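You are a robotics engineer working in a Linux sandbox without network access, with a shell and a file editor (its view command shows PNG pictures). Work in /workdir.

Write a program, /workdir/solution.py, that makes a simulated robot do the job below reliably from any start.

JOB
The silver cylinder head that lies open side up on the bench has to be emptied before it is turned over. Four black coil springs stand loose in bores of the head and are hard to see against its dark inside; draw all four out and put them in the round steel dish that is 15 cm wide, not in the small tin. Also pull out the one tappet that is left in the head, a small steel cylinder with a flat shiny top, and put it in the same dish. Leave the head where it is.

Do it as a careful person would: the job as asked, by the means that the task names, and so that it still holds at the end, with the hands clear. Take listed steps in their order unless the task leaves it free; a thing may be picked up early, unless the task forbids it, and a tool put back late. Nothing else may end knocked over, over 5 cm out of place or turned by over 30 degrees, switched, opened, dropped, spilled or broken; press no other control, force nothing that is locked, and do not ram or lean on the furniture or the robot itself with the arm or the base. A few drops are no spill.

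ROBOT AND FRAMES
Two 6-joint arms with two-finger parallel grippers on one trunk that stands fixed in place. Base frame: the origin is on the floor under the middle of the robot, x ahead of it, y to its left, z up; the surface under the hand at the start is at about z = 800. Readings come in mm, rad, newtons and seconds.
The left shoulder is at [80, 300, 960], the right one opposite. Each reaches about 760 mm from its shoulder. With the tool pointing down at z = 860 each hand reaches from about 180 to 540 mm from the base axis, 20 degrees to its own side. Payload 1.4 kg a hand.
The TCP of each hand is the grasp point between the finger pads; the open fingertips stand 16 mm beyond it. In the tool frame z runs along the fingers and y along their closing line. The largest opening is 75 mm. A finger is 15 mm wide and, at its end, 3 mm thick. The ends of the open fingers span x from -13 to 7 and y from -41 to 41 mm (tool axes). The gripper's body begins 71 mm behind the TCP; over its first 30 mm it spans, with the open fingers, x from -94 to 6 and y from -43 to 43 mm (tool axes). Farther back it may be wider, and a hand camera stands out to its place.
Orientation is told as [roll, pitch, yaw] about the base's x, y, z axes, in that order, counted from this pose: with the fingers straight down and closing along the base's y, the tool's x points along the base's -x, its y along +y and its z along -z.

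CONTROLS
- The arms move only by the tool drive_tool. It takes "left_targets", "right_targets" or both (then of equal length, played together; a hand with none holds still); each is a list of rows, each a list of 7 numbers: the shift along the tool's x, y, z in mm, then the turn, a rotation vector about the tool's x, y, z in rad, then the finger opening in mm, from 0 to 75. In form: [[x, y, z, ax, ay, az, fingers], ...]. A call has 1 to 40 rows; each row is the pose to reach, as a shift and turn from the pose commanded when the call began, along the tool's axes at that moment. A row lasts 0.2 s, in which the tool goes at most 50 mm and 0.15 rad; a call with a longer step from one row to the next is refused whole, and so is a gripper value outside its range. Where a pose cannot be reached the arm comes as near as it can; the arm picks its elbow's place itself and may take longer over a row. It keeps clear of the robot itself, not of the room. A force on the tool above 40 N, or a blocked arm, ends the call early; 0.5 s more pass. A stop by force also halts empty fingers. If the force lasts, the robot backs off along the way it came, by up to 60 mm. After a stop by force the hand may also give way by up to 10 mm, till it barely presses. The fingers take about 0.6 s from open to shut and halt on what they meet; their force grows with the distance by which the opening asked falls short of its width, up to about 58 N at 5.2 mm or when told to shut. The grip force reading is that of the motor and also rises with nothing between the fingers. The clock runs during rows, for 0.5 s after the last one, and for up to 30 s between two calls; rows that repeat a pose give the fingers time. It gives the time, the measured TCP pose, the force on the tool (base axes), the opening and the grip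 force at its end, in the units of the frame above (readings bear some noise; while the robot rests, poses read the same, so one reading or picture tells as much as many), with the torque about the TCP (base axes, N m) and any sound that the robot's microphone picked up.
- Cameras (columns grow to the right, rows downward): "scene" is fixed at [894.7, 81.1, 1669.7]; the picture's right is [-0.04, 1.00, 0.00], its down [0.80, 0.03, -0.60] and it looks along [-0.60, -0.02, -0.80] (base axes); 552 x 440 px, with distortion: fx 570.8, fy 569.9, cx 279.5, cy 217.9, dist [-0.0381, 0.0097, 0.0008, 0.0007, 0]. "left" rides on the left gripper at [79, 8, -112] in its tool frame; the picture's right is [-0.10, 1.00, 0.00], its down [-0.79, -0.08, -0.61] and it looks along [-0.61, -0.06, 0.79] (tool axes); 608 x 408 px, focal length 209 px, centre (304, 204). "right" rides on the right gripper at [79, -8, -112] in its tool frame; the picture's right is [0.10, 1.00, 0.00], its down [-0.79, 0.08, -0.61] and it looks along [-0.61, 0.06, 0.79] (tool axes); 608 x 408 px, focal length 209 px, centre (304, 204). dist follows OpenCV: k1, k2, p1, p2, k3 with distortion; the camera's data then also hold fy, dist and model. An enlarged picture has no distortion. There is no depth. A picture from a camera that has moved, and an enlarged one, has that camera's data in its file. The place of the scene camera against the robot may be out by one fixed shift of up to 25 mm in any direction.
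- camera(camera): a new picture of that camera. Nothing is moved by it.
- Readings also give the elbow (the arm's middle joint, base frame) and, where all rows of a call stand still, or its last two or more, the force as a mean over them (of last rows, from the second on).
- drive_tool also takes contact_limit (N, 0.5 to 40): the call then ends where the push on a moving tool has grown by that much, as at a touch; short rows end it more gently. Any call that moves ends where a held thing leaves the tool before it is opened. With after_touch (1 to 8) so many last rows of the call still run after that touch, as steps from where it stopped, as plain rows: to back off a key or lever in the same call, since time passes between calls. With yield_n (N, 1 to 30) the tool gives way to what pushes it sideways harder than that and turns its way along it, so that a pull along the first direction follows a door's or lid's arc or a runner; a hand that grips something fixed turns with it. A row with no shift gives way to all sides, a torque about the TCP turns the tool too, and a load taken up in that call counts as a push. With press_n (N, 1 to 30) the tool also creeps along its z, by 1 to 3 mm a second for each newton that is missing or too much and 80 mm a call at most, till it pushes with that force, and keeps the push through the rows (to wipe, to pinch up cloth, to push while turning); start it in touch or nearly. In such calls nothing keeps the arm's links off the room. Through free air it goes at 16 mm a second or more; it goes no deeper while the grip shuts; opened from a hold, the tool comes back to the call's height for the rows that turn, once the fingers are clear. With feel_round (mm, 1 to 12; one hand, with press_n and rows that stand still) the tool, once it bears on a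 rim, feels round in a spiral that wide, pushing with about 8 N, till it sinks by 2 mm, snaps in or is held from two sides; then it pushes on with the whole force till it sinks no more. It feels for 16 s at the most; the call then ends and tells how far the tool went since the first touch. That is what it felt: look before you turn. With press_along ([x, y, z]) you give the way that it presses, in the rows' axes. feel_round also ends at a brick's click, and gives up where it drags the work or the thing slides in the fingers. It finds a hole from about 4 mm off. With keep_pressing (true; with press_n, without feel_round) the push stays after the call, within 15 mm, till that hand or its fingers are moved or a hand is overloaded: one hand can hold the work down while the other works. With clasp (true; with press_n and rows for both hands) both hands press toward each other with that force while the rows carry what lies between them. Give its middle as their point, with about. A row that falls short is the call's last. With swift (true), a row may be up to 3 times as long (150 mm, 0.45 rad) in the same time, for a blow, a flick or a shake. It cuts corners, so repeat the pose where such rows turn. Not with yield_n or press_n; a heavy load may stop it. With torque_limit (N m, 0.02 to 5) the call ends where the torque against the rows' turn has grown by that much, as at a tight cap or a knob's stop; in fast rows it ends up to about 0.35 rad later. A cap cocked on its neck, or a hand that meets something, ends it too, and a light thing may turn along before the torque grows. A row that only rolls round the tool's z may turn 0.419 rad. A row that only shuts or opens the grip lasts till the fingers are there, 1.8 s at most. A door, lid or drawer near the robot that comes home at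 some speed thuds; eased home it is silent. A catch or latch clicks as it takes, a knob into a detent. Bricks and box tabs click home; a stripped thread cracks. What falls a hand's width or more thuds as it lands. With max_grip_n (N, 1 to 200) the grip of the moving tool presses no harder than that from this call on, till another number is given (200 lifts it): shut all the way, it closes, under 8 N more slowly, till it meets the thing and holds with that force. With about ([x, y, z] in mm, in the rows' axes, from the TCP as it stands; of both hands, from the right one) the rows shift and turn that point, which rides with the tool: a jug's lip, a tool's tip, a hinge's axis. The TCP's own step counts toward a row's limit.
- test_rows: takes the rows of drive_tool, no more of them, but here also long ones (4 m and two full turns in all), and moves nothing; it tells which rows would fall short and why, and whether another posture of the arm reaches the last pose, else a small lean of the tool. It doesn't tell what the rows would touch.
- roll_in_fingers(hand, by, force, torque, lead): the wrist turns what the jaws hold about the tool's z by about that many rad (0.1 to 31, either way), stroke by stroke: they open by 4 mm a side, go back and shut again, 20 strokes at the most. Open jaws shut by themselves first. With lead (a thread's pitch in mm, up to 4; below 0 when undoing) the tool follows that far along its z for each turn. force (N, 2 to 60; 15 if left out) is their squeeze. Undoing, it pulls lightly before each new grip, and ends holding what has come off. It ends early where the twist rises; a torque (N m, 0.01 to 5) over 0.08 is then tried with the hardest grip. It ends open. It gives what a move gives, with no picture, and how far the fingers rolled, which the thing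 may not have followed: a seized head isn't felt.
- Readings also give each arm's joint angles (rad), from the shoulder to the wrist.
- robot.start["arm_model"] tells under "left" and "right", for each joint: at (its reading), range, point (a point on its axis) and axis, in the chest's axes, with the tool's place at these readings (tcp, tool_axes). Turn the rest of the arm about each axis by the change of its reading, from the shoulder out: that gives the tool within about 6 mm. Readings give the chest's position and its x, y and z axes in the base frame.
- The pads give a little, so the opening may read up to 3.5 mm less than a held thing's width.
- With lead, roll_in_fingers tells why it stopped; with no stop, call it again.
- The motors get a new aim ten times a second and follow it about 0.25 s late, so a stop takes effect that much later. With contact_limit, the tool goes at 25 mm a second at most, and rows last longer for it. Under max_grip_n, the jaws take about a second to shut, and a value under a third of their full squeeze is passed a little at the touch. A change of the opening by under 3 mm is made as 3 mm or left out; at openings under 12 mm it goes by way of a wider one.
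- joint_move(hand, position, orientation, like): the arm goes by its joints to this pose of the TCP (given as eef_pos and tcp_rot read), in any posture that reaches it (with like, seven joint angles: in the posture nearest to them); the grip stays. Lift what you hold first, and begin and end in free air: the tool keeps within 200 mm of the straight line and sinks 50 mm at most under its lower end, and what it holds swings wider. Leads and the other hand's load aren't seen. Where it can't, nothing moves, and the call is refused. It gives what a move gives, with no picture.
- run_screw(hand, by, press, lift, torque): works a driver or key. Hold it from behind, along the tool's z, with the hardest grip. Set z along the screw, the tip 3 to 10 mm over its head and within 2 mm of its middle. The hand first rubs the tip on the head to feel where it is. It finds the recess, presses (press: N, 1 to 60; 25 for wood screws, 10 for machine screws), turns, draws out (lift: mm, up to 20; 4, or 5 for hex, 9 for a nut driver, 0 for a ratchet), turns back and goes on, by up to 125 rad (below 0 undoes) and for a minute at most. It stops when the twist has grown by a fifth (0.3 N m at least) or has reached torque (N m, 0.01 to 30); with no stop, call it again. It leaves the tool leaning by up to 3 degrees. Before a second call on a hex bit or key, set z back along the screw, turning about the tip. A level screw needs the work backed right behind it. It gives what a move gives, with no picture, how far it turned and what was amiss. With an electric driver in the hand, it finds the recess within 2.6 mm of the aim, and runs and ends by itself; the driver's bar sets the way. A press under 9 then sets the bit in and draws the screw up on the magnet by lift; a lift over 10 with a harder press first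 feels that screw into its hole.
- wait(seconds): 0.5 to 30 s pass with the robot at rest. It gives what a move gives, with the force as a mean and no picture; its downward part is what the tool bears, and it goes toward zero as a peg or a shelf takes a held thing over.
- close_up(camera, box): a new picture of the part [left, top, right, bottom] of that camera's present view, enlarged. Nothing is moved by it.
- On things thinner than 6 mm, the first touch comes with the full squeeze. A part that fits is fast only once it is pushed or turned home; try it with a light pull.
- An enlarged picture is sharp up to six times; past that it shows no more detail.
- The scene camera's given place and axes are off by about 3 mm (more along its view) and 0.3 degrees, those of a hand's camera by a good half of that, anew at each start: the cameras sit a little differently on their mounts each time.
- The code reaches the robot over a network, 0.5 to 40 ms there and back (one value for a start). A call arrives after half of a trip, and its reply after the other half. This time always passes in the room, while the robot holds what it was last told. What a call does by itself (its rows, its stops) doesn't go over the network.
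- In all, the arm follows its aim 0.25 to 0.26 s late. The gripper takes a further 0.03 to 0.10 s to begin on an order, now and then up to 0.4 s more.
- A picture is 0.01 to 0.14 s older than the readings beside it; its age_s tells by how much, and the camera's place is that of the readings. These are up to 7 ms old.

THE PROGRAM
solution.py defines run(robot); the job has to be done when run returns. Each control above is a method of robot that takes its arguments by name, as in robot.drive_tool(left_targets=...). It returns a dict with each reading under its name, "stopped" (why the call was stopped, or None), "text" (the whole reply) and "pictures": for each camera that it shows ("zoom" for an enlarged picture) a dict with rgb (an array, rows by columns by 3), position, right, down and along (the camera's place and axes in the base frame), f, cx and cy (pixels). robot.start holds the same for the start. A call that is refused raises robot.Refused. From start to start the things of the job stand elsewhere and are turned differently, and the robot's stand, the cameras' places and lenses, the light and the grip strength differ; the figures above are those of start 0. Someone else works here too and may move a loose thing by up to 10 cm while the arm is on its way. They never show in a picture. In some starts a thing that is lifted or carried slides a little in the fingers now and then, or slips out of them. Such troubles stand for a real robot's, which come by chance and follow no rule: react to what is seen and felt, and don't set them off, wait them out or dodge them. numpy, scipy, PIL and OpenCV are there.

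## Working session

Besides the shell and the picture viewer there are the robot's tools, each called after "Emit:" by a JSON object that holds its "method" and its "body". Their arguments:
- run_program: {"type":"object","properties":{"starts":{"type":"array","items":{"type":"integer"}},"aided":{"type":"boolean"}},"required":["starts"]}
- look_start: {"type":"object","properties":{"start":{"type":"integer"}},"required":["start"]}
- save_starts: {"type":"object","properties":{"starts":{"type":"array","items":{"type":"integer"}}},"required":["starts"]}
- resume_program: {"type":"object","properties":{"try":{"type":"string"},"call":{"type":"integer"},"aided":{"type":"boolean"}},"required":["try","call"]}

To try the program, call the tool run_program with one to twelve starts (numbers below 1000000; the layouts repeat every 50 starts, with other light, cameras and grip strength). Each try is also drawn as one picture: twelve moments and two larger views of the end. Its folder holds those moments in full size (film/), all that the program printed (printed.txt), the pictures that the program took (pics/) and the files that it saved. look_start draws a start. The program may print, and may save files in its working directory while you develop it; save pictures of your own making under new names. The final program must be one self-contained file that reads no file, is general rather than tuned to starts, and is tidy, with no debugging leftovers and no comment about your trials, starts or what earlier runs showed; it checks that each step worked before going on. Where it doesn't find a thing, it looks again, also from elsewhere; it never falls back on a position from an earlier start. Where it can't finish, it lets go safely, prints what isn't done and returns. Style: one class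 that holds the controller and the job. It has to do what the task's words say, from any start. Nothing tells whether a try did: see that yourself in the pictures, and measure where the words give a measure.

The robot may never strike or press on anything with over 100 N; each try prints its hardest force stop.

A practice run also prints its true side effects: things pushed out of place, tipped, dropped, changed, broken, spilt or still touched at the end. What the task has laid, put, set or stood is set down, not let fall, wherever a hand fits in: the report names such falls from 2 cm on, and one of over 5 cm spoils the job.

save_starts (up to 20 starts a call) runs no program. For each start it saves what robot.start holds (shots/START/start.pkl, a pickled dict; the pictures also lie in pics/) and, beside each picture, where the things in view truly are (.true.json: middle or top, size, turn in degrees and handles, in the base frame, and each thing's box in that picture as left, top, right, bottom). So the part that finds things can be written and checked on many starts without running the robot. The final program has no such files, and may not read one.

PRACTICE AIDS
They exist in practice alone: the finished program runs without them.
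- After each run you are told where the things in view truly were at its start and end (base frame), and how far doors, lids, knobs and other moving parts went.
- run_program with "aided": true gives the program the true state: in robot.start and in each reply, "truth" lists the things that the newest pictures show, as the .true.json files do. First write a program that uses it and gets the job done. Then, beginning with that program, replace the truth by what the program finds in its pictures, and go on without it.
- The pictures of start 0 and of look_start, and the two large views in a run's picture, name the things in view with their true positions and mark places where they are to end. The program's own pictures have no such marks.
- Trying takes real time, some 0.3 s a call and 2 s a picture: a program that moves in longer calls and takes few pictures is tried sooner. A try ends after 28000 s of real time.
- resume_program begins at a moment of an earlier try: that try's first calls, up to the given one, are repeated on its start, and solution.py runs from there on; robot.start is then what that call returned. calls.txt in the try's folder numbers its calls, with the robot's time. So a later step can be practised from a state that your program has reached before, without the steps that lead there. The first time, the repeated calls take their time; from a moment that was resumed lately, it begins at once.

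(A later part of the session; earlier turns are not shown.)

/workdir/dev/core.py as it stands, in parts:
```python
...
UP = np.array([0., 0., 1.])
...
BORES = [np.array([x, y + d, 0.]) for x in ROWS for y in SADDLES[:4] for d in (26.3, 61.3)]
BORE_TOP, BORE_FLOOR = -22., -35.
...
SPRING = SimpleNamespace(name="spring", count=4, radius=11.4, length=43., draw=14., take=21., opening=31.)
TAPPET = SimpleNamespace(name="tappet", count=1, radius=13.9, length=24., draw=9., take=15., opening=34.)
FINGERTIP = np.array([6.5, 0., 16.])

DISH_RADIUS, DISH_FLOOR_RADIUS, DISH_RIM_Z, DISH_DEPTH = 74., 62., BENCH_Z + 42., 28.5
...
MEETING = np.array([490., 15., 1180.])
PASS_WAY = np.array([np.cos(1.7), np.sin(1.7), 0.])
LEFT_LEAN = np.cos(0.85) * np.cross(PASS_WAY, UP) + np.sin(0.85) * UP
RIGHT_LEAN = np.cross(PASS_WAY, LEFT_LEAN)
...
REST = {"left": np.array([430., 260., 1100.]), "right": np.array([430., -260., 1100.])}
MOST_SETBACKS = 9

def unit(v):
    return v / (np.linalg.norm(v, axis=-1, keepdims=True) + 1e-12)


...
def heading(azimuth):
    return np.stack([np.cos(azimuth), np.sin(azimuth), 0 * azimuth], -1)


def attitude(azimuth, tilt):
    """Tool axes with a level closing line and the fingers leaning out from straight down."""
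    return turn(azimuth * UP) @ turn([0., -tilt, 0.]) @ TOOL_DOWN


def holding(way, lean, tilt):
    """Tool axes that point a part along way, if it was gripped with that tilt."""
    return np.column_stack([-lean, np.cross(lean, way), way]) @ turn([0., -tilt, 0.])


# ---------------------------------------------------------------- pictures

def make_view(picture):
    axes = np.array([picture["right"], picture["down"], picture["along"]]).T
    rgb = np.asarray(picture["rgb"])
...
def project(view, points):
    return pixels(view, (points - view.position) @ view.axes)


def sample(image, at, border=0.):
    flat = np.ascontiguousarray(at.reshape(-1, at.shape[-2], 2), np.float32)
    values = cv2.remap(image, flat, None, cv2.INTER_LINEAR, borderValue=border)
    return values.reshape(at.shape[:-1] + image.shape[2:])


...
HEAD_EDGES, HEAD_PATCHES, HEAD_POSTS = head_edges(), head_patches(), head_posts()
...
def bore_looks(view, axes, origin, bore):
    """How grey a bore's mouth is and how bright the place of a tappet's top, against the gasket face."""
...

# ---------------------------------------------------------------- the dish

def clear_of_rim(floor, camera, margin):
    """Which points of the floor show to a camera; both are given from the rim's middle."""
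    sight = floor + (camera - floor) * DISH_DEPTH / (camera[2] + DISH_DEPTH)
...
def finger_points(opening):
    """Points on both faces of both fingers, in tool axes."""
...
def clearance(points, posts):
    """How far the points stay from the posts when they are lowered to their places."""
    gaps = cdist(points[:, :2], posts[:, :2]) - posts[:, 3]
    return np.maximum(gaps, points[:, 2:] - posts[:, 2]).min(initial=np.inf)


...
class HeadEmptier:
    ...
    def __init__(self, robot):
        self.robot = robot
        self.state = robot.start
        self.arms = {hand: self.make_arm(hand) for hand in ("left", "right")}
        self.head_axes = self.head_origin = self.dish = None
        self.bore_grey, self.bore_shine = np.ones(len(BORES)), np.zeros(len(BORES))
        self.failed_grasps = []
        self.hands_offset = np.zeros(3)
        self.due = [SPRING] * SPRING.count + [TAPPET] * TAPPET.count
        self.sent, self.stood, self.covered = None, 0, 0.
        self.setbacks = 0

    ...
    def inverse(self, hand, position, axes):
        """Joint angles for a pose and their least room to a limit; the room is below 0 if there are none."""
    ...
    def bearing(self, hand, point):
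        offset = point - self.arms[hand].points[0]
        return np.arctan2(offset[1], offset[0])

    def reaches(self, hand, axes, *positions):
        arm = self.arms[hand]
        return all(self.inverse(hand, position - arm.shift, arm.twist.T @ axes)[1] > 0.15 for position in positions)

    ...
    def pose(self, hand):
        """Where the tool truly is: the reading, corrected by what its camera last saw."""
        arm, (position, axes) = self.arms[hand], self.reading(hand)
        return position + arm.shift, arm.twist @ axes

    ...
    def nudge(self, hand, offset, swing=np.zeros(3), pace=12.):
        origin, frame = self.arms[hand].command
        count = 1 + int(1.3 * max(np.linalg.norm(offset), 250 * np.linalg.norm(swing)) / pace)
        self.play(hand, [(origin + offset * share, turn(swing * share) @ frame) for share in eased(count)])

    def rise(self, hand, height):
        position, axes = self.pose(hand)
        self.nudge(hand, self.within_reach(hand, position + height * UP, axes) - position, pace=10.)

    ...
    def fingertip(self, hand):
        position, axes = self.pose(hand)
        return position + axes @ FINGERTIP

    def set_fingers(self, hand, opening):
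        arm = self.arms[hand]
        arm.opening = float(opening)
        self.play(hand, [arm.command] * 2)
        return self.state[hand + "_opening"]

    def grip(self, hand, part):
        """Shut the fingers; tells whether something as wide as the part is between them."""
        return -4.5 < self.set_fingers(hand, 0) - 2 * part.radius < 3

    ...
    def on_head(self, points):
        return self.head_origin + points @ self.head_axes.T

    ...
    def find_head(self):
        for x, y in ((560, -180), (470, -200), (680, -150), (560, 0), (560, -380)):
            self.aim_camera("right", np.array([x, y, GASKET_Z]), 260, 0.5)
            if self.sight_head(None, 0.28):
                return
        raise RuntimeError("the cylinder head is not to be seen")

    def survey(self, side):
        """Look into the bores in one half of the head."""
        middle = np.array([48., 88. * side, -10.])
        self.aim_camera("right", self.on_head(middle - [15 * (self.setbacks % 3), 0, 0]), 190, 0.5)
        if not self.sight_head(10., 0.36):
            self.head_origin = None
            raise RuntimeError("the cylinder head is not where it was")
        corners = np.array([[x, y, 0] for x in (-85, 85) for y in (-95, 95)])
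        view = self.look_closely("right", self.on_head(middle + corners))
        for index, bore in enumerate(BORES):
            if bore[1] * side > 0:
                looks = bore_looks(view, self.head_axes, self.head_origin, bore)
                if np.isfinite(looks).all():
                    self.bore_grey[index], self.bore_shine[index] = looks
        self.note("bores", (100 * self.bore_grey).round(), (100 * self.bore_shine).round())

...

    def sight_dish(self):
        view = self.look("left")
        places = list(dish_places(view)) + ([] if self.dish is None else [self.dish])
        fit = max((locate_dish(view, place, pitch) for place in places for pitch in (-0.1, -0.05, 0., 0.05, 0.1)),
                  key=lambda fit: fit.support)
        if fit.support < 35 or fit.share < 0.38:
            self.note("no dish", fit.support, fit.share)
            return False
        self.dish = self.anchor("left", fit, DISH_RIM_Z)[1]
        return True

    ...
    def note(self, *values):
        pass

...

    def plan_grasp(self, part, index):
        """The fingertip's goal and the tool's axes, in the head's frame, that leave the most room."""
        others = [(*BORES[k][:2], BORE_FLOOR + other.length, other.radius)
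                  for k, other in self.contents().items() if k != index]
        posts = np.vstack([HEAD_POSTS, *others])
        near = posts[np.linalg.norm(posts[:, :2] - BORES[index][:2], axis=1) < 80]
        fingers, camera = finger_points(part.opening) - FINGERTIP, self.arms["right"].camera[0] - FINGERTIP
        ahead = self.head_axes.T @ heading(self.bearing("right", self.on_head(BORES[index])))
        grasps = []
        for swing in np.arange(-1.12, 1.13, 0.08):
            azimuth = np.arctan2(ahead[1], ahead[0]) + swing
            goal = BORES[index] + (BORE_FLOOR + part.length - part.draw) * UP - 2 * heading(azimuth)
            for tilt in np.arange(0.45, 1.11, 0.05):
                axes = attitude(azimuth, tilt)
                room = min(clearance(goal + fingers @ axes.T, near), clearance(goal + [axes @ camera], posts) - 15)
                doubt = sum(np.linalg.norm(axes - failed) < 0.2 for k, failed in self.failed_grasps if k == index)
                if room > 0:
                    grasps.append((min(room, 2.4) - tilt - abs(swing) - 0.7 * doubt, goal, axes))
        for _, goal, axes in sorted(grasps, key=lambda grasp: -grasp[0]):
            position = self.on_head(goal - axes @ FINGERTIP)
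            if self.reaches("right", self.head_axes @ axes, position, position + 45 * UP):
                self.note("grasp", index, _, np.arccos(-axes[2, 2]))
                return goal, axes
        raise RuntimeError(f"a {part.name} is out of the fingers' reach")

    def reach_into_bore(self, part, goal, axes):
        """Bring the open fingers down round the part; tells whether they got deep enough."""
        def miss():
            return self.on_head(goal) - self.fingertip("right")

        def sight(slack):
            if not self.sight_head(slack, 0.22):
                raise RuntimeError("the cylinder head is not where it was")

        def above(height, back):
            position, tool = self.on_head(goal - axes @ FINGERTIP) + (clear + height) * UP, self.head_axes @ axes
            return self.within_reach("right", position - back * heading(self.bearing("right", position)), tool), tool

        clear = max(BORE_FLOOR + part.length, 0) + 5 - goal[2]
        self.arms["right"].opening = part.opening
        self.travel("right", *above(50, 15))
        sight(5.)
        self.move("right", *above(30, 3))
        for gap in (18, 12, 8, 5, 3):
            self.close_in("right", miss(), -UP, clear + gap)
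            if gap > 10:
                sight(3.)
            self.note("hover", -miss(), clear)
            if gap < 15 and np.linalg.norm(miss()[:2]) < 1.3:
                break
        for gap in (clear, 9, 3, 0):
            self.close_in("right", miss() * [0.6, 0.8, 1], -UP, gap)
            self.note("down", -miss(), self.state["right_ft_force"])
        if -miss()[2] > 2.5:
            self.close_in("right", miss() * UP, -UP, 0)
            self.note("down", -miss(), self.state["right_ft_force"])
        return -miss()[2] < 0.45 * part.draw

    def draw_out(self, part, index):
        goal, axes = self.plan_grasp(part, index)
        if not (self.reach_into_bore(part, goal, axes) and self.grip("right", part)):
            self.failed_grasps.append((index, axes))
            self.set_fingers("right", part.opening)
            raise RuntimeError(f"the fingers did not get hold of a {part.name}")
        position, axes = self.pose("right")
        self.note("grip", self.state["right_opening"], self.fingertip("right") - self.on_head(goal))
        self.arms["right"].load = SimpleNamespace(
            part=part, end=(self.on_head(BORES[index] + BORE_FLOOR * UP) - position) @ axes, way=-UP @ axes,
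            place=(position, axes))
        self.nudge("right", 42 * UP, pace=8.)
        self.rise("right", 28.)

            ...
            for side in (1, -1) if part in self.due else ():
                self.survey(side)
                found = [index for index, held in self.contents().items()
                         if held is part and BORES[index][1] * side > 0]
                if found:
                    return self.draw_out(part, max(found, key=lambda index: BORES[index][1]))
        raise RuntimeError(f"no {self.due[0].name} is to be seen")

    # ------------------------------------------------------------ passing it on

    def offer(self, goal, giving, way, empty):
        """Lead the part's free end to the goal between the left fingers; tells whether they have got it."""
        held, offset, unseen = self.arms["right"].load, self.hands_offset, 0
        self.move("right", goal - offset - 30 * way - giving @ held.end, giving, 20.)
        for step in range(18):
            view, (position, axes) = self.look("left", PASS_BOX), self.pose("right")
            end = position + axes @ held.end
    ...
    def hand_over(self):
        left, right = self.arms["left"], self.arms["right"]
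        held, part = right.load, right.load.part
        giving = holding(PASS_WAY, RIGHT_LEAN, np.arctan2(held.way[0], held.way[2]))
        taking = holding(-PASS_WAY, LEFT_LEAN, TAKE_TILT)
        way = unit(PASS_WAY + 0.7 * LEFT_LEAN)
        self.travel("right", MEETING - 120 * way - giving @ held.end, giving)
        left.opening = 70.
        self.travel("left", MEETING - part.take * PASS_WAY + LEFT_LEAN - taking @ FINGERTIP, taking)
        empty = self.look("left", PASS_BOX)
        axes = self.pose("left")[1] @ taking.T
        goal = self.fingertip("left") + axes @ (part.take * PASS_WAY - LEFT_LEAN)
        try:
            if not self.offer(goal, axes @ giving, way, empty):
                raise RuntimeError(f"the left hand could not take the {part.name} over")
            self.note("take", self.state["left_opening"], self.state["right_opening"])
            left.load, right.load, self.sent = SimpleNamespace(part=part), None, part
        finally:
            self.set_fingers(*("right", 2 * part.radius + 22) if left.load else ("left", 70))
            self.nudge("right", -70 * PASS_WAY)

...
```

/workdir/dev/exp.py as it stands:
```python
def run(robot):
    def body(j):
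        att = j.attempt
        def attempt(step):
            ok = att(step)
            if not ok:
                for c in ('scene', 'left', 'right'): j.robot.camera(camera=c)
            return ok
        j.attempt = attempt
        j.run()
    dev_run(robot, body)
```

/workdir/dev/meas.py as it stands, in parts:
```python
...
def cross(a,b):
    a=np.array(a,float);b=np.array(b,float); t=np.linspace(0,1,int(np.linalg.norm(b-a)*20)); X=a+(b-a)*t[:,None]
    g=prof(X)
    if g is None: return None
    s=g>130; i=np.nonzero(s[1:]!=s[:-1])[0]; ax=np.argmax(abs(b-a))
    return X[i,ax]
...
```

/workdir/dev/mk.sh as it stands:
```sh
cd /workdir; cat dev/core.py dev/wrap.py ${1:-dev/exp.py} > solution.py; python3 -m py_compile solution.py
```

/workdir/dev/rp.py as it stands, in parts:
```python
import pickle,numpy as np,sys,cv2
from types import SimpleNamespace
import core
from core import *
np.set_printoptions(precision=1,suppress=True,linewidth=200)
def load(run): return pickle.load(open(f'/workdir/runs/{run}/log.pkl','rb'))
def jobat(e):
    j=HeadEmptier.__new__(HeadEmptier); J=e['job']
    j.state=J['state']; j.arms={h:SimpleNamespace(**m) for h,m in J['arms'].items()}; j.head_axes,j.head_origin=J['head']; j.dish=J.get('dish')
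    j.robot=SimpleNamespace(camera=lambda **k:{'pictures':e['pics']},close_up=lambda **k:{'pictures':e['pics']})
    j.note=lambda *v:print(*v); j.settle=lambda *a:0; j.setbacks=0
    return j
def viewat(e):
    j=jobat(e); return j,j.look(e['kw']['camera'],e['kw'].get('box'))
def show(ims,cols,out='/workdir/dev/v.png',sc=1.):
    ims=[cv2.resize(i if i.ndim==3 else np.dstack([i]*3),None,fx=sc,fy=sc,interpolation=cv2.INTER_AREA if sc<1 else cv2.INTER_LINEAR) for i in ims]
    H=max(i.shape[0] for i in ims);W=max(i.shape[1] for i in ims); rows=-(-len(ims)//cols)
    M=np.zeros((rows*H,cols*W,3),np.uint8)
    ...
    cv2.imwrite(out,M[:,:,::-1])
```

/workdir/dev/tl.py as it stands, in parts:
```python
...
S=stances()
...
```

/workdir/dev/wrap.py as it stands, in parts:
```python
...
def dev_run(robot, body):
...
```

View /workdir/dev/v.png

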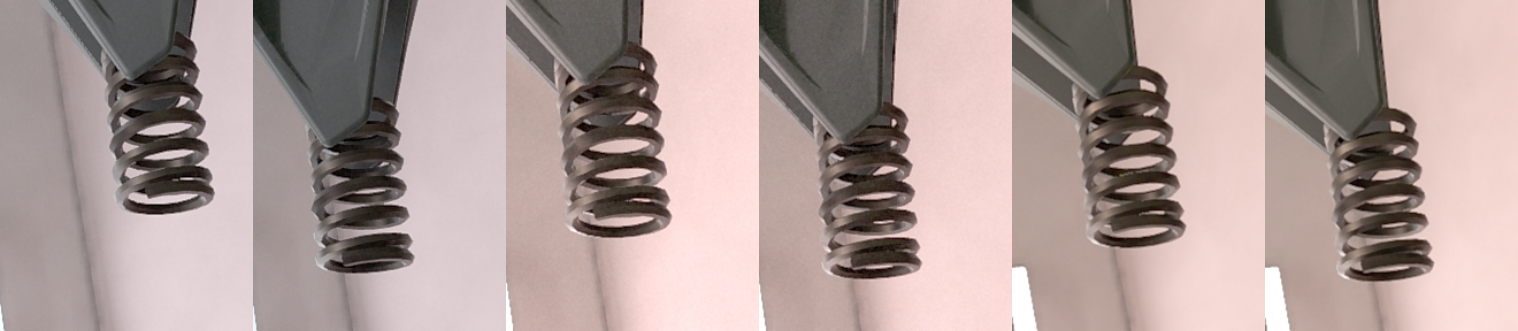

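```bash
cd /workdir/dev; cat > tl3.py <<'E'
from tl import *
def score2(view,axes,origin,bore,mode):
    g=cv2.GaussianBlur(np.log(view.grey+15),(0,0),0.8)
    grad=np.dstack(np.gradient(g)[::-1]); grad=grad/np.sqrt((grad**2).sum(2,keepdims=True)+mode[0]**2)
    grad[view.grey>mode[3]*np.percentile(view.grey,90)]=0
    s,t=np.meshgrid(np.arange(-8,21.6,1.),np.arange(-1.4,1.41,0.1))
    s=np.r_[s.ravel(),np.repeat([18,19,20,21.5],30)][None]; t=np.r_[t.ravel(),np.tile(np.linspace(1.5,4.8,30),4)][None]
    cam=(view.position-origin)@axes; out=[]
    for c,ax in S:
        c=c+bore; u=unit(np.cross(np.cross(ax,cam-c),ax)); v=np.cross(ax,u)
        P=lambda s,t: project(view,origin+(c+s[...,None]*ax+10.5*(np.cos(t)[...,None]*u+np.sin(t)[...,None]*v))@axes.T)
        at=P(s,t); tan=unit(P(s+0.01*mode[2],t+0.01)-at); gr=sample(grad,at)
        al=(gr*tan).sum(-1); ac=gr[...,0]*tan[...,1]-gr[...,1]*tan[...,0]
        out.append((np.abs(ac)-mode[1]*np.abs(al)).mean())
    return np.array(out)
for mode in ((.03,1,1,.6),(.06,1,1,.6),(.03,2,1,.6),(.03,2,0,.6),(.06,2,1,.6),(.03,3,1,.6),(.03,2,1,5)):
    bad=0; txt=[]
    for r,k,j,v,o,t in data:
        sc=score2(v,j.head_axes,j.head_origin,BORES[k],mode); c,ax=S[sc.argmax()]; ax=j.head_axes@ax
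        tr=np.cos(np.radians(t))*UP+np.sin(np.radians(t))*unit((o+[.5,0,0])*[1,1,0])
        err=np.degrees(np.arccos(np.clip(ax@tr,-1,1))); bad+=err>22; txt.append(f'{t}:{err:.0f}')
    print(mode,bad,len(data),' '.join(txt))
E
python3 tl3.py
```

```text
(0.03, 1, 1, 0.6) 9 48 0:0 42:5 0:0 31:41 0:0 42:5 0:0 31:46 0:0 0:0 44:7 0:0 0:0 0:0 44:7 0:0 65:19 42:5 49:5 52:11 65:22 42:14 49:5 52:8 69:96 0:0 0:0 0:0 69:96 0:0 0:0 0:0 48:7 53:82 52:8 34:5 48:7 53:82 52:16 34:5 46:11 52:25 0:0 64:27 46:22 52:12 0:0 64:27
(0.06, 1, 1, 0.6) 9 48 0:0 42:5 0:0 31:46 0:0 42:5 0:0 31:46 0:0 0:0 44:7 0:0 0:0 0:0 44:7 0:0 65:19 42:5 49:5 52:13 65:22 42:14 49:5 52:8 69:96 0:0 0:0 0:0 69:96 0:0 0:0 0:0 48:7 53:82 52:8 34:5 48:7 53:82 52:16 34:5 46:11 52:25 0:0 64:27 46:22 52:12 0:0 64:27
(0.03, 2, 1, 0.6) 6 48 0:0 42:5 0:0 31:46 0:0 42:5 0:0 31:46 0:0 0:0 44:7 0:0 0:0 0:0 44:7 0:0 65:19 42:19 49:5 52:13 65:19 42:14 49:5 52:8 69:96 0:0 0:0 0:0 69:96 0:0 0:0 0:0 48:7 53:82 52:8 34:22 48:12 53:82 52:16 34:5 46:11 52:7 0:0 64:5 46:13 52:2 0:0 64:5
(0.03, 2, 0, 0.6) 8 48 0:0 42:5 0:0 31:46 0:0 42:5 0:0 31:46 0:0 0:0 44:7 0:0 0:0 0:0 44:7 0:0 65:19 42:6 49:5 52:13 65:101 42:7 49:5 52:8 69:96 0:0 0:0 0:0 69:96 0:0 0:0 0:0 48:8 53:82 52:24 34:5 48:12 53:82 52:16 34:5 46:11 52:7 0:0 64:5 46:22 52:2 0:0 64:5
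(0.06, 2, 1, 0.6) 6 48 0:0 42:5 0:0 31:46 0:0 42:5 0:0 31:46 0:0 0:0 44:7 0:0 0:0 0:0 44:9 0:0 65:19 42:8 49:5 52:13 65:19 42:8 49:5 52:8 69:96 0:0 0:0 0:0 69:96 0:0 0:0 0:0 48:7 53:82 52:8 34:5 48:12 53:82 52:16 34:5 46:11 52:7 0:0 64:5 46:13 52:12 0:0 64:5
(0.03, 3, 1, 0.6) 5 48 0:0 42:5 0:0 31:2 0:0 42:5 0:0 31:46 0:0 0:0 44:7 0:0 0:0 0:0 44:7 0:0 65:19 42:19 49:5 52:13 65:19 42:5 49:5 52:8 69:96 0:0 0:0 0:0 69:96 0:0 0:0 0:0 48:7 53:82 52:8 34:22 48:12 53:82 52:16 34:22 46:11 52:7 0:0 64:5 46:13 52:2 0:0 64:5
(0.03, 2, 1, 5) 7 48 0:0 42:5 0:0 31:46 0:0 42:5 0:0 31:46 0:0 0:0 44:7 0:0 0:0 0:0 44:7 0:0 65:19 42:86 49:5 52:13 65:19 42:14 49:5 52:8 69:96 0:0 0:0 0:0 69:96 0:0 0:0 0:0 48:7 53:82 52:8 34:5 48:12 53:82 52:16 34:5 46:11 52:7 0:0 64:5 46:13 52:12 0:0 64:5
```

```bash
cd /workdir/dev; cat > tl4.py <<'E'
from tl import data
from rp import *
def stances(rads):
    out=[(np.array([x,y,BORE_FLOOR+21.5]),UP) for x,y in ((0,0),(2,0),(-2,0),(0,2),(0,-2))]
    for a in np.arange(0.55,1.2,0.2):
        for p in np.arange(24)*np.pi/12:
          for r in rads:
            d=heading(p); out.append((np.array([0,0,BORE_FLOOR+24.])+r*d, np.cos(a)*UP+np.sin(a)*d))
    return out
S=stances((8.5,))
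def score2(view,axes,origin,bore):
    g=cv2.GaussianBlur(np.log(view.grey+15),(0,0),0.8)
    grad=np.dstack(np.gradient(g)[::-1]); grad=grad/np.sqrt((grad**2).sum(2,keepdims=True)+.04**2)
    grad[view.grey>.6*np.percentile(view.grey,90)]=0
    hp=np.clip(g-cv2.GaussianBlur(g,(0,0),6),-.3,.3)
    s,t=np.meshgrid(np.arange(-8,21.6,1.),np.arange(-1.4,1.41,0.1)); n=s.size
    s=np.r_[s.ravel(),np.repeat([18,19,20,21.5],30)][None]; t=np.r_[t.ravel(),np.tile(np.linspace(1.5,4.8,30),4)][None]
    cam=(view.position-origin)@axes; out=[]
    for c,ax in S:
        c=c+bore; u=unit(np.cross(np.cross(ax,cam-c),ax)); v=np.cross(ax,u)
        P=lambda s,t: project(view,origin+(c+s[...,None]*ax+10.5*(np.cos(t)[...,None]*u+np.sin(t)[...,None]*v))@axes.T)
        at=P(s,t); tan=unit(P(s+0.01,t+0.01)-at); gr=sample(grad,at)
        al=(gr*tan).sum(-1); ac=gr[...,0]*tan[...,1]-gr[...,1]*tan[...,0]
        q=(np.abs(ac)-2.5*np.abs(al))[0]
        out.append((q[:n].mean(),q[n:].mean(),abs((sample(hp,at)*np.exp(1j*(2*np.pi*s/6.7-t)))[0,:n].mean()),u@unit(cam-c),np.abs(ac).mean()))
    return np.array(out)
F=[score2(v,j.head_axes,j.head_origin,BORES[k]) for r,k,j,v,o,t in data]
for w in ((1,.15,0,0,0),(1,0,0,0,0),(1,.15,2,0,0),(1,.15,4,0,0),(1,0,4,0,0),(1,.15,0,.1,0),(1,.15,0,.2,0),(1,0,0,.2,0),(1,.15,0,.3,0),(1,.15,2,.2,0),(1,.3,0,.3,0)):
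    txt=[]
    for f,(r,k,j,v,o,t) in zip(F,data):
        c,ax=S[(f@w).argmax()]; ax=j.head_axes@ax
        tr=np.cos(np.radians(t))*UP+np.sin(np.radians(t))*unit((o+[.5,0,0])*[1,1,0])
        err=np.degrees(np.arccos(np.clip(ax@tr,-1,1)))
        if err>20: txt.append(f'{r}/{k} {t}:{err:.0f}')
    print(w,len(txt),' | '.join(txt))
E
python3 tl4.py
```

```text
(1, 0.15, 0, 0, 0) 11 108/3 31:48 | 108/3 31:48 | 109/3 0:32 | 111/4 69:100 | 111/4 69:100 | 112/4 48:36 | 112/5 53:84 | 112/4 48:36 | 112/5 53:84 | 112/6 52:21 | 112/3 34:23
(1, 0, 0, 0, 0) 9 108/3 31:48 | 108/3 31:48 | 109/3 0:32 | 111/4 69:100 | 112/4 48:36 | 112/5 53:84 | 112/4 48:36 | 112/5 53:84 | 112/3 34:23
(1, 0.15, 2, 0, 0) 5 108/3 31:48 | 108/3 31:48 | 112/4 48:36 | 112/5 53:84 | 112/5 53:84
(1, 0.15, 4, 0, 0) 5 108/3 31:48 | 108/3 31:48 | 110/3 52:94 | 110/3 52:94 | 112/5 53:84
(1, 0, 4, 0, 0) 4 108/3 31:48 | 108/3 31:48 | 110/3 52:94 | 112/5 53:84
(1, 0.15, 0, 0.1, 0) 7 108/3 31:48 | 108/3 31:48 | 112/4 48:36 | 112/5 53:84 | 112/4 48:36 | 112/5 53:84 | 112/3 34:23
(1, 0.15, 0, 0.2, 0) 7 108/3 31:48 | 108/3 31:48 | 110/3 52:94 | 110/3 52:94 | 112/5 53:84 | 112/5 53:84 | 112/3 34:23
(1, 0, 0, 0.2, 0) 7 108/3 31:48 | 108/3 31:48 | 112/4 48:36 | 112/3 34:24 | 112/4 48:36 | 112/5 53:84 | 112/3 34:23
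(1, 0.15, 0, 0.3, 0) 7 108/3 31:48 | 108/3 31:48 | 110/3 52:94 | 110/3 52:94 | 112/5 53:21 | 112/5 53:84 | 112/3 34:23
(1, 0.15, 2, 0.2, 0) 5 108/3 31:48 | 108/3 31:48 | 110/3 52:94 | 110/3 52:94 | 112/5 53:84
(1, 0.3, 0, 0.3, 0) 11 108/3 31:48 | 108/3 31:48 | 110/4 65:21 | 110/3 52:94 | 110/4 65:21 | 110/3 52:94 | 111/4 69:21 | 112/5 53:84 | 112/5 53:84 | 112/6 52:21 | 112/3 34:23
```

```bash
cd /workdir/dev; cp core.py core_v3.py; python3 - <<'E'
s=open('core.py').read()
def rep(old,new):
    global s
    assert s.count(old)==1,(s.count(old),old)
    s=s.replace(old,new)
def between(a,b): return s[s.index(a):s.index(b)]
rep('''FINGERTIP = np.array([6.5, 0., 16.])
''','''COIL_PITCH = 6.7
FINGERTIP = np.array([6.5, 0., 16.])
''')
rep('''

# ---------------------------------------------------------------- the dish
''','''

def stance(part, bore, offset=np.zeros(3), axis=UP, spare=0.):
    """How a part stands at a bore: shifted from its seat, leaning, and in need of some spare opening."""
    middle = bore + (BORE_FLOOR + part.length / 2) * UP + offset
    spine = middle + np.linspace(0, part.length / 2, 4)[:, None] * axis + part.radius * np.hypot(*axis[:2]) * UP
    return SimpleNamespace(part=part, middle=middle, axis=axis, opening=part.opening + spare,
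                           posts=np.column_stack([spine, np.full(4, part.radius)]))


def spring_stances(bore):
    """A spring either stands in its bore or leans on the bore's lip."""
    ways = heading(np.arange(24) * np.pi / 12)
    return [stance(SPRING, bore, offset) for offset in [np.zeros(3), *(2 * ways[::6])]] + [
        stance(SPRING, bore, 8.5 * way + 2.5 * UP, np.sin(lean) * way + np.cos(lean) * UP, 3.)
        for way in ways for lean in (0.55, 0.75, 0.95, 1.15)]


def coil_scores(view, axes, origin, stances):
    """How well the picture shows coils on the near side of a spring in each of the stances."""
    grey = cv2.GaussianBlur(np.log(view.grey + 15), (0, 0), 0.8)
    slope = np.dstack(np.gradient(grey)[::-1]) * (view.grey < 0.6 * np.percentile(view.grey, 90))[..., None]
    slope /= np.hypot(np.linalg.norm(slope, axis=2, keepdims=True), 0.04)
    stripes = np.clip(grey - cv2.GaussianBlur(grey, (0, 0), 6), -0.3, 0.3)
    height, angle = np.meshgrid(np.arange(-8., 22), np.arange(-1.4, 1.41, 0.1))
    wave = np.exp(1j * (2 * np.pi * height / COIL_PITCH - angle))
    scores = []
    for guess in stances:
        side = unit(np.cross(guess.axis, (view.position - origin) @ axes - guess.middle))
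        frame = np.array([np.cross(side, guess.axis), side, guess.axis]) @ axes.T
        at, onward = (project(view, origin + axes @ guess.middle
                              + (10.5 * heading(angle + step) + (height + step)[..., None] * UP) @ frame)
                      for step in (0, 0.01))
        wire, seen = unit(onward - at), sample(slope, at)
        across, along = (seen * wire[..., ::-1]) @ [1, -1], (seen * wire).sum(2)
        scores.append((np.abs(across) - 2.5 * np.abs(along)).mean() + 2.5 * abs((sample(stripes, at) * wave).mean()))
    return scores


# ---------------------------------------------------------------- the dish
''')
rep('''        self.bore_grey, self.bore_shine = np.ones(len(BORES)), np.zeros(len(BORES))
        self.failed_grasps = []
''','''        self.in_bores = [None] * len(BORES)
        self.grasps = [[] for _ in BORES]
''')
rep(between('''        for index, bore in enumerate(BORES):
            if bore[1] * side > 0:''','    def sight_dish'),'''        indices = [index for index, bore in enumerate(BORES) if bore[1] * side > 0]
        for index in indices:
            self.in_bores[index] = self.judge_bore(view, index)
        self.note("bores", str([(k, b.part.name, b.axis.round(1).tolist()) for k, b in enumerate(self.in_bores) if b]))
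        return [index for index in indices if self.in_bores[index]]

    def judge_bore(self, view, index):
        """An empty bore is grey, a spring dark, a tappet's top bright. A part that was let slip may sit askew."""
        bore, earlier = BORES[index], [grasp.stance for grasp in self.grasps[index]]
        grey, shine = bore_looks(view, self.head_axes, self.head_origin, bore)
        if shine > 0.42:
            return stance(TAPPET, bore)
        if earlier and earlier[0].part is TAPPET:
            return stance(TAPPET, bore, (BORE_TOP - BORE_FLOOR - 3) * UP, spare=6.)
        if grey < 0.17 and earlier:
            guesses = spring_stances(bore)
            doubts = [sum(guess.axis @ tried.axis > 0.93 for tried in earlier[1:]) for guess in guesses]
            scores = coil_scores(view, self.head_axes, self.head_origin, guesses) - 0.15 * np.array(doubts)
            return guesses[np.argmax(scores)]
        return stance(SPRING, bore) if grey < 0.17 else None

''')
rep(between('    def plan_grasp','        def miss():'),'''    def plan_grasp(self, index):
        """The fingertip's goal and the tool's axes, in the head's frame, that leave the most room."""
        target, part = self.in_bores[index], self.in_bores[index].part
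        hold = target.middle + (part.length / 2 - part.draw + 7) * target.axis
        posts = np.vstack([HEAD_POSTS] + [other.posts for other in self.in_bores if other])
        near = posts[np.linalg.norm(posts[:, :2] - hold[:2], axis=1) < 80]
        fingers, camera = finger_points(target.opening) - FINGERTIP, self.arms["right"].camera[0] - FINGERTIP
        ahead = self.head_axes.T @ heading(self.bearing("right", self.on_head(hold)))
        grasps = []
        for swing in np.arange(-1.12, 1.13, 0.08):
            azimuth = np.arctan2(ahead[1], ahead[0]) + swing
            goal = hold - 7 * UP - 2 * heading(azimuth)
            for tilt in np.arange(0.45, 1.11, 0.05):
                axes = attitude(azimuth, tilt)
                room = min(clearance(goal + fingers @ axes.T, near), clearance(goal + [axes @ camera], posts) - 15)
                doubt = sum(np.linalg.norm(axes - grasp.axes) < 0.2 for grasp in self.grasps[index][1:])
                if room > 0:
                    merit = min(room, 2.4) - tilt - abs(swing) - 0.7 * doubt - 5 * abs(axes[:, 1] @ target.axis)
                    grasps.append(SimpleNamespace(stance=target, goal=goal, axes=axes, merit=merit))
        for grasp in sorted(grasps, key=lambda grasp: -grasp.merit):
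            position = self.on_head(grasp.goal - grasp.axes @ FINGERTIP)
            if self.reaches("right", self.head_axes @ grasp.axes, position, position + 45 * UP):
                self.note("grasp", index, grasp.merit, np.arccos(-grasp.axes[2, 2]), grasp.axes[:, 1], target.axis)
                return grasp
        return None

    def reach_into_bore(self, grasp):
        """Bring the open fingers down round the part; tells whether they got deep enough."""
        goal, axes = grasp.goal, grasp.axes

''')
rep('''        clear = max(BORE_FLOOR + part.length, 0) + 5 - goal[2]
        self.arms["right"].opening = part.opening
''','''        clear = max(grasp.stance.posts[-1, 2], 0) + 5 - goal[2]
        self.arms["right"].opening = grasp.stance.opening
''')
rep('''< 0.45 * part.draw''','''< 0.45 * grasp.stance.part.draw''')
rep(between('    def draw_out','    # ------------------------------------------------------------ passing it on'),'''    def draw_out(self, index, grasp):
        target, part = grasp.stance, grasp.stance.part
        self.grasps[index].append(grasp)
        if not (self.reach_into_bore(grasp) and self.grip("right", part)):
            self.note("missed", self.state["right_opening"])
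            self.set_fingers("right", target.opening)
            raise RuntimeError(f"the fingers did not get hold of a {part.name}")
        position, axes = self.pose("right")
        self.note("grip", self.state["right_opening"], self.fingertip("right") - self.on_head(grasp.goal))
        foot = self.on_head(target.middle - part.length / 2 * target.axis)
        self.arms["right"].load = SimpleNamespace(part=part, end=(foot - position) @ axes, place=(position, axes),
                                                  way=-self.head_axes @ target.axis @ axes)
        self.in_bores[index] = None
        self.nudge("right", 42 * UP, pace=8.)
        self.rise("right", 28.)

    def pick(self):
        """Draw out the next part that is due, still in the head, and not yet given up."""
        if self.head_origin is None:
            self.find_head()
        for part in [part for part in (SPRING, TAPPET) if part in self.due]:
            for side in (1, -1):
                for index in reversed(self.survey(side)):
                    if self.in_bores[index].part is part and len(self.grasps[index]) < MOST_GRASPS:
                        grasp = self.plan_grasp(index)
                        if grasp:
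                            return self.draw_out(index, grasp)
        raise RuntimeError(f"no {self.due[0].name} is to be seen within the fingers' reach")

''')
rep('MOST_SETBACKS = 9','MOST_GRASPS, MOST_SETBACKS = 5, 10')
open('core.py','w').write(s)
E
cat > tp.py <<'E'
from rp import *
L=load('019_start110'); e=[e for e in L if e['pics']][-1]; j=jobat(e)
way = unit(PASS_WAY + 0.7 * LEFT_LEAN)
for tilt in np.arange(-0.7,1.9,0.15):
    g=holding(PASS_WAY,RIGHT_LEAN,tilt); w=np.array([np.sin(tilt),0,np.cos(tilt)]); end=FINGERTIP+29*w
    j.arms['right'].shift*=0; j.arms['right'].twist=np.eye(3)
    print(round(tilt,2),[round(float(j.inverse('right',MEETING-d*way-g@end,g)[1]),2) for d in (120,0)], np.round(j.inverse('right',MEETING-g@end,g)[0],2))
E
python3 tp.py
```

```text
-0.7 [-1.0, -1.0] [ 0.3  2.2  0.3  1.7  0.5 -1.7]
-0.55 [-1.0, -1.0] [ 0.3  2.2  0.3  1.7  0.4 -1.7]
-0.4 [-1.0, -1.0] [ 0.3  2.1  0.3  1.7  0.2 -1.5]
-0.25 [-1.0, -1.0] [ 0.2  1.3  0.3  1.5 -0.2  1.2]
-0.1 [-1.0, -1.0] [ 0.2  1.4  0.3  1.7 -0.1  1.1]
0.05 [-1.0, 0.03] [0.2 0.6 1.2 0.  0.1 2. ]
0.2 [0.1, 0.23] [0.2 0.6 1.1 0.4 0.3 1.8]
0.35 [0.23, 0.35] [0.2 0.5 1.1 0.5 0.4 1.7]
0.5 [0.37, 0.37] [0.2 0.4 1.2 0.6 0.6 1.7]
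0.65 [0.53, 0.37] [0.3 0.4 1.2 0.6 0.8 1.7]
0.8 [0.58, 0.35] [0.3 0.3 1.2 0.7 0.9 1.7]
0.95 [0.53, 0.33] [0.3 0.3 1.2 0.8 1.1 1.7]
1.1 [0.48, 0.31] [0.4 0.2 1.1 0.8 1.3 1.8]
1.25 [0.43, 0.27] [0.5 0.3 1.1 0.9 1.5 1.8]
1.4 [0.38, 0.22] [0.5 0.3 1.  1.  1.7 1.8]
1.55 [0.32, 0.16] [0.6 0.4 0.8 1.1 1.9 1.9]
1.7 [0.24, 0.08] [0.7 0.5 0.6 1.4 2.1 2. ]
1.85 [0.14, -1.0] [0.7 0.9 0.3 1.7 2.3 2.1]
```

```bash
cd /workdir/dev; python3 - <<'E'
s=open('core.py').read()
def rep(old,new):
    global s
    assert s.count(old)==1,(s.count(old),old)
    s=s.replace(old,new)
rep('''                if room > 0:
                    merit = min(room, 2.4) - tilt - abs(swing) - 0.7 * doubt - 5 * abs(axes[:, 1] @ target.axis)
''','''                way = -target.axis @ axes
                askew = abs(way[1]) + abs(giving_tilt(way) - np.arctan2(way[0], way[2]))
                if room > 0:
                    merit = min(room, 2.4) - tilt - abs(swing) - 0.7 * doubt - 5 * askew
''')
rep('''holding(PASS_WAY, RIGHT_LEAN, np.arctan2(held.way[0], held.way[2]))''','''holding(PASS_WAY, RIGHT_LEAN, giving_tilt(held.way))''')
rep('''

# ---------------------------------------------------------------- pictures
''','''

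def giving_tilt(way):
    """The tilt of a part that points along way in tool axes, as far as the right arm can make up for it."""
    return np.clip(np.arctan2(way[0], way[2]), 0.3, 1.5)


# ---------------------------------------------------------------- pictures
''')
rep('''target.axis)
                return grasp''','''target.axis, np.arctan2(*(-target.axis @ grasp.axes)[[0, 2]]))
                return grasp''')
open('core.py','w').write(s)
E
cat > tp2.py <<'E'
from rp import *
import time
for r in (108,109,110,111,112,105):
    L=load(f'019_start{r}'); print(r)
    es=[e for e in L if e['pics'] and e['call']=='close_up' and e['kw']['camera']=='right'][1:]
    inb=[None]*16
    for e,side in zip(es[-4:-2],(1,-1)):
        j,v=viewat(e); j.grasps=[[] for _ in BORES]; j.in_bores=inb
        for k in range(3,8): j.grasps[k]=[SimpleNamespace(stance=stance(TAPPET if k==7 else SPRING,BORES[k]),axes=np.eye(3))]
        t=time.time()
        for k,b in enumerate(BORES):
            if b[1]*side>0: inb[k]=j.judge_bore(v,k)
    for k in (6,5,4,3,7):
        j.in_bores=[b if i==k or i<k and k<7 or (i==7) else None for i,b in enumerate(inb)]
        if inb[k] and not j.plan_grasp(k): print('none',k,inb[k].axis)
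print(time.time()-t)
E
python3 tp2.py
```

```text
108
grasp 6 1.1799999999999984 0.4999999999999999 [-0.9  0.5  0. ] [0. 0. 1.] 0.5
grasp 5 -0.3450913062616292 0.8999999999999999 [0. 1. 0.] [-0.7 -0.2  0.7] 0.17046300787077556
grasp 4 1.949999999999999 0.45000000000000007 [-0.2  1.   0. ] [0. 0. 1.] 0.45
grasp 3 1.201368320790639 0.8499999999999999 [-0.2  1.   0. ] [-0.5 -0.1  0.9] 0.30116305529227655
grasp 7 1.1399999999999986 0.6999999999999998 [-0.8  0.6  0. ] [0. 0. 1.] 0.7
109
none 6 [-0.7 -0.2  0.7]
grasp 5 1.0249622197851327 0.4999999999999999 [-0.  1.  0.] [0. 0. 1.] 0.5
grasp 4 1.7070008814257032 0.45000000000000007 [-0.3  1.   0. ] [0. 0. 1.] 0.45
grasp 3 1.569999999999999 0.75 [-0.  1.  0.] [0. 0. 1.] 0.75
grasp 7 1.0699999999999983 0.45000000000000007 [-0.9  0.4  0. ] [0. 0. 1.] 0.45
110
none 6 [-0.8 -0.2  0.6]
none 5 [0.7 0.  0.7]
grasp 4 -0.9753636263685285 0.6 [-0.2  1.   0. ] [0.9 0.2 0.4] 1.749725067358538
grasp 3 -2.277776983960326 0.55 [-0.1  1.   0. ] [-0.8 -0.2  0.6] -0.39581029766269943
grasp 7 1.0831244181765234 0.75 [-0.9  0.5  0. ] [0. 0. 1.] 0.75
111
grasp 6 1.5499999999999987 0.45000000000000007 [-0.7  0.7  0. ] [0. 0. 1.] 0.45
grasp 5 1.4969473274312366 0.6999999999999998 [-0.3  1.   0. ] [0. 0. 1.] 0.7
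grasp 4 0.460648482624321 0.45000000000000007 [-0.2  1.   0. ] [0.9 0.2 0.4] 1.5999126311507692
grasp 3 1.6300000000000006 0.45000000000000007 [0.2 1.  0. ] [0. 0. 1.] 0.45
grasp 7 1.3099999999999985 0.45000000000000007 [-0.9  0.4  0. ] [0. 0. 1.] 0.45
112
grasp 6 1.054620267042859 0.45000000000000007 [-0.2  1.   0. ] [0.7 0.2 0.7] 1.1997449170552872
grasp 5 -2.202428427617858 0.8499999999999999 [-0.7  0.7  0. ] [0.7 0.2 0.7] 1.5328200200537185
grasp 4 0.8083413937494619 0.8499999999999999 [0.2 1.  0. ] [-0.5  0.1  0.9] 0.3001297559360429
none 3 [0.  0.5 0.9]
grasp 7 1.2199999999999986 0.6999999999999998 [-0.9  0.5  0. ] [0. 0. 1.] 0.7
105
grasp 6 1.5900000000000007 0.6499999999999999 [-0.4  0.9  0. ] [0. 0. 1.] 0.6499999999999999
none 5 [-0.8  0.2  0.6]
none 4 [-0.7 -0.2  0.7]
grasp 3 -5.127593030286328 0.45000000000000007 [-0.2  1.   0. ] [-0.8 -0.5  0.4] -0.6821478833201107
grasp 7 1.2999999999999987 0.6999999999999998 [-0.8  0.5  0. ] [0. 0. 1.] 0.7
1.2703921794891357
```

```bash
cd /workdir/dev; python3 - <<'E'
s=open('core.py').read()
def rep(old,new):
    global s
    assert s.count(old)==1,(s.count(old),old)
    s=s.replace(old,new)
rep('''np.sin(lean) * way + np.cos(lean) * UP, 3.)''','''np.sin(lean) * way + np.cos(lean) * UP)''')
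rep('''                if room > 0:
                    merit = min(room, 2.4) - tilt''','''                if room > -2:
                    merit = min(2 * room, room, 2.4) - tilt''')
open('core.py','w').write(s)
E
python3 tp2.py | grep -v "0. 0. 1." | cut -c1-150
cat > exp_drop.py <<'E'
def run(robot):
    def body(j):
        rnd = np.random.default_rng(int(abs(robot.start['right_eef_pos'][0]) * 10))
        att, nudge, done = j.attempt, j.nudge, set()
        globals()['MOST_SETBACKS'] = 16
        def attempt(step):
            ok = att(step)
            if not ok:
                for c in ('scene', 'left', 'right'): j.robot.camera(camera=c)
            return ok
        def nudge2(hand, offset, *a, **k):
            if hand == 'right' and np.allclose(offset, 42 * UP) and len(j.due) not in done:
                done.add(len(j.due)); part = j.arms['right'].load.part
                z = j.fingertip('right')[2]
                nudge('right', 18 * UP, pace=8.)
                for _ in range(4):
                    if j.fingertip('right')[2] < z + 17: nudge('right', 4 * UP)
                a = rnd.choice([0, np.pi]) + rnd.uniform(-.4, .4); p = j.fingertip('right')
                for _ in range(5 if part is SPRING else 0):
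                    if np.linalg.norm((j.fingertip('right') - p)[:2]) < 4.2: nudge('right', 3 * heading(a))
                j.note('DROP', j.fingertip('right')[2] - z, j.fingertip('right') - p)
                j.set_fingers('right', part.opening)
                j.arms['right'].load = None
                raise RuntimeError('test drop')
            nudge(hand, offset, *a, **k)
        sv = j.survey
        def survey(side):
            r = sv(side)
            h = [np.array(t['centre']) for t in robot.start['truth'] if 'cylinder head' in t['name']][0]
            j.note('TRUTH', str([(np.round(np.array(t['centre']) - h).astype(int).tolist(), t['tilt']) for t in j.robot.log[-1]['reply'].get('truth', []) if ('valve spring' in t['name'] or t['name'] == 'number one tappet') and t['centre'][2] > 890]))
            return r
        j.attempt, j.nudge, j.survey = attempt, nudge2, survey
        j.run()
    dev_run(robot, body)
E
bash mk.sh dev/exp_drop.py
```

```text
108
grasp 5 -0.3450913062616292 0.8999999999999999 [0. 1. 0.] [-0.7 -0.2  0.7] 0.17046300787077556
grasp 3 1.201368320790639 0.8499999999999999 [-0.2  1.   0. ] [-0.5 -0.1  0.9] 0.30116305529227655
109
grasp 6 -5.820830161923625 0.8499999999999999 [0.5 0.9 0. ] [-0.7 -0.2  0.7] 0.2547583845060608
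110
grasp 6 -6.251897094643039 1.0999999999999999 [-0.1  1.   0. ] [-0.8 -0.2  0.6] 0.1537332173348861
grasp 5 -4.396854688405215 0.9999999999999998 [0. 1. 0.] [0.7 0.  0.7] 1.7494595843141103
grasp 4 -0.045081495705963315 0.6 [-0.2  1.   0. ] [0.9 0.2 0.4] 1.749725067358538
grasp 3 -2.277776983960326 0.55 [-0.1  1.   0. ] [-0.8 -0.2  0.6] -0.39581029766269943
111
grasp 4 1.3516531265146763 0.45000000000000007 [-0.2  1.   0. ] [0.9 0.2 0.4] 1.5999126311507692
112
grasp 6 1.6264023781419745 0.45000000000000007 [-0.3  1.   0. ] [0.7 0.2 0.7] 1.1994247731611778
grasp 5 -2.5513188136233595 0.7999999999999998 [-0.6  0.8  0. ] [0.7 0.2 0.7] 1.5027715437490392
grasp 4 0.8083413937494619 0.8499999999999999 [0.2 1.  0. ] [-0.5  0.1  0.9] 0.3001297559360429
grasp 3 -4.193034485843239 0.45000000000000007 [-0.2  1.   0. ] [0.  0.5 0.9] 0.5845122953938092
105
grasp 5 -6.6251235503058385 1.0999999999999999 [0.1 1.  0. ] [-0.8  0.2  0.6] 0.15902290333748212
grasp 4 -5.7761442404237275 0.4999999999999999 [-0.7  0.7  0. ] [-0.7 -0.2  0.7] -0.17140559116950382
grasp 3 -5.721718201489765 0.55 [-0.2  1.   0. ] [-0.8 -0.5  0.4] -0.5821478833201107
1.7136518955230713
```

Emit:
{"method": "run_program", "body": {"starts": [113,114,115], "aided": true}}

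```text
start 113: the program ran to its end; ended at 793 s after 471 calls; force stops 0; side effects: none; picture: runs/020_start113/film.png
truly, at the start (base frame, mm): valve spring middle [533.0, -196.0, 916.0], turned -90.0 degrees; spring dish top [615.0, 299.0, 814.0], turned 129.0 degrees; valve spring middle [533.0, -142.0, 916.0], turned -90.0 degrees; valve spring middle [533.0, -108.0, 916.0], turned -90.0 degrees; valve spring middle [533.0, -56.0, 916.0], turned -90.0 degrees; number one tappet middle [532.0, -21.0, 907.0], turned -90.0 degrees; spring dish middle [615.0, 299.0, 821.0], turned 129.0 degrees; twin-cam cylinder head middle [538.0, -170.0, 880.0], turned -90.0 degrees
truly, at the end (base frame, mm): valve spring middle [533.0, -196.0, 916.0], turned -90.0 degrees; spring dish top [615.0, 299.0, 814.0], turned 129.0 degrees; valve spring middle [533.0, -142.0, 916.0], turned -90.0 degrees; valve spring middle [540.0, -105.0, 919.0], turned -88.0 degrees; valve spring middle [655.0, 280.0, 835.0], turned -135.0 degrees; number one tappet middle [532.0, -21.0, 907.0], turned -90.0 degrees; twin-cam cylinder head middle [538.0, -170.0, 880.0], turned -90.0 degrees; spring dish middle [615.0, 299.0, 821.0], turned 129.0 degrees
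Setback: test drop
Setback: the fingers did not get hold of a spring
Setback: the cylinder head is not where it was
Setback: the fingers did not get hold of a spring
Setback: test drop
Setback: the left hand could not take the spring over
Setback: the left hand could not take the spring over
Setback: the left hand could not take the spring over
Setback: the left hand could not take the spring over
Setback: the left hand could not take the spring over
Setback: the left hand could not take the spring over
Setback: the left hand could not take the spring over
Setback: the left hand could not take the spring over
Setback: the left hand could not take the spring over
Setback: the left hand could not take the spring over
Setback: the left hand could not take the spring over
Not done. Not seen in the dish: spring, spring, spring, tappet.

start 114: the program ran to its end; ended at 816 s after 475 calls; force stops 0; side effects: none; picture: runs/020_start114/film.png
truly, at the start (base frame, mm): valve spring middle [583.0, -246.0, 916.0], turned -90.0 degrees; spring dish top [613.0, 190.0, 814.0], turned 119.0 degrees; valve spring middle [583.0, -192.0, 916.0], turned -90.0 degrees; valve spring middle [583.0, -158.0, 916.0], turned -90.0 degrees; valve spring middle [583.0, -106.0, 916.0], turned -90.0 degrees; number one tappet middle [582.0, -71.0, 907.0], turned -90.0 degrees; spring dish middle [613.0, 190.0, 821.0], turned 119.0 degrees; twin-cam cylinder head middle [588.0, -220.0, 880.0], turned -90.0 degrees
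truly, at the end (base frame, mm): valve spring middle [583.0, -246.0, 916.0], turned -90.0 degrees; spring dish top [613.0, 190.0, 814.0], turned 119.0 degrees; valve spring middle [583.0, -192.0, 916.0], turned -90.0 degrees; valve spring middle [579.0, -158.0, 916.0], turned -51.0 degrees; valve spring middle [646.0, 160.0, 835.0], turned 168.0 degrees; number one tappet middle [582.0, -71.0, 907.0], turned -90.0 degrees; twin-cam cylinder head middle [588.0, -220.0, 880.0], turned -90.0 degrees; spring dish middle [613.0, 190.0, 821.0], turned 119.0 degrees
Setback: test drop
Setback: the fingers did not get hold of a spring
Setback: the fingers did not get hold of a spring
Setback: test drop
Setback: the left hand could not take the spring over
Setback: the left hand could not take the spring over
Setback: the left hand could not take the spring over
Setback: the left hand could not take the spring over
Setback: the left hand could not take the spring over
Setback: the left hand could not take the spring over
Setback: the left hand could not take the spring over
Setback: the left hand could not take the spring over
Setback: the left hand could not take the spring over
Setback: the left hand could not take the spring over
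Setback: the left hand could not take the spring over
Setback: the left hand could not take the spring over
Not done. Not seen in the dish: spring, spring, spring, tappet.

start 115: the program ran to its end; ended at 857 s after 544 calls; force stops 0; side effects: none; picture: runs/020_start115/film.png
truly, at the start (base frame, mm): valve spring middle [583.0, -246.0, 916.0], turned -90.0 degrees; spring dish top [513.0, 223.0, 814.0], turned 161.0 degrees; valve spring middle [583.0, -192.0, 916.0], turned -90.0 degrees; valve spring middle [583.0, -158.0, 916.0], turned -90.0 degrees; valve spring middle [583.0, -106.0, 916.0], turned -90.0 degrees; number one tappet middle [582.0, -71.0, 907.0], turned -90.0 degrees; spring dish middle [513.0, 223.0, 821.0], turned 161.0 degrees; twin-cam cylinder head middle [588.0, -220.0, 880.0], turned -90.0 degrees
truly, at the end (base frame, mm): valve spring middle [573.0, -247.0, 920.0], turned -86.0 degrees; spring dish top [513.0, 223.0, 814.0], turned 161.0 degrees; valve spring middle [552.0, 239.0, 835.0], turned 172.0 degrees; valve spring middle [543.0, 196.0, 835.0], turned 164.0 degrees; valve spring middle [574.0, -109.0, 919.0], turned -90.0 degrees; number one tappet middle [582.0, -71.0, 907.0], turned -90.0 degrees; spring dish middle [513.0, 223.0, 821.0], turned 161.0 degrees; twin-cam cylinder head middle [588.0, -220.0, 880.0], turned -90.0 degrees
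truly, parts that move: flywheel turns from 0 (shut) to 360 (open) degrees: -0 at the start, -0 to -0 on the way, -0 at the end
Setback: test drop
Setback: the fingers did not get hold of a spring
Setback: the cylinder head is not where it was
Setback: the cylinder head is not where it was
Setback: the cylinder head is not where it was
Setback: test drop
Setback: test drop
Setback: the left hand could not take the spring over
Setback: the left hand could not take the spring over
Setback: the left hand could not take the spring over
Setback: the left hand could not take the spring over
Setback: the left hand could not take the spring over
Setback: the left hand could not take the spring over
Setback: the left hand could not take the spring over
Setback: the left hand could not take the spring over
Setback: the left hand could not take the spring over
Not done. Not seen in the dish: spring, spring, tappet.
```

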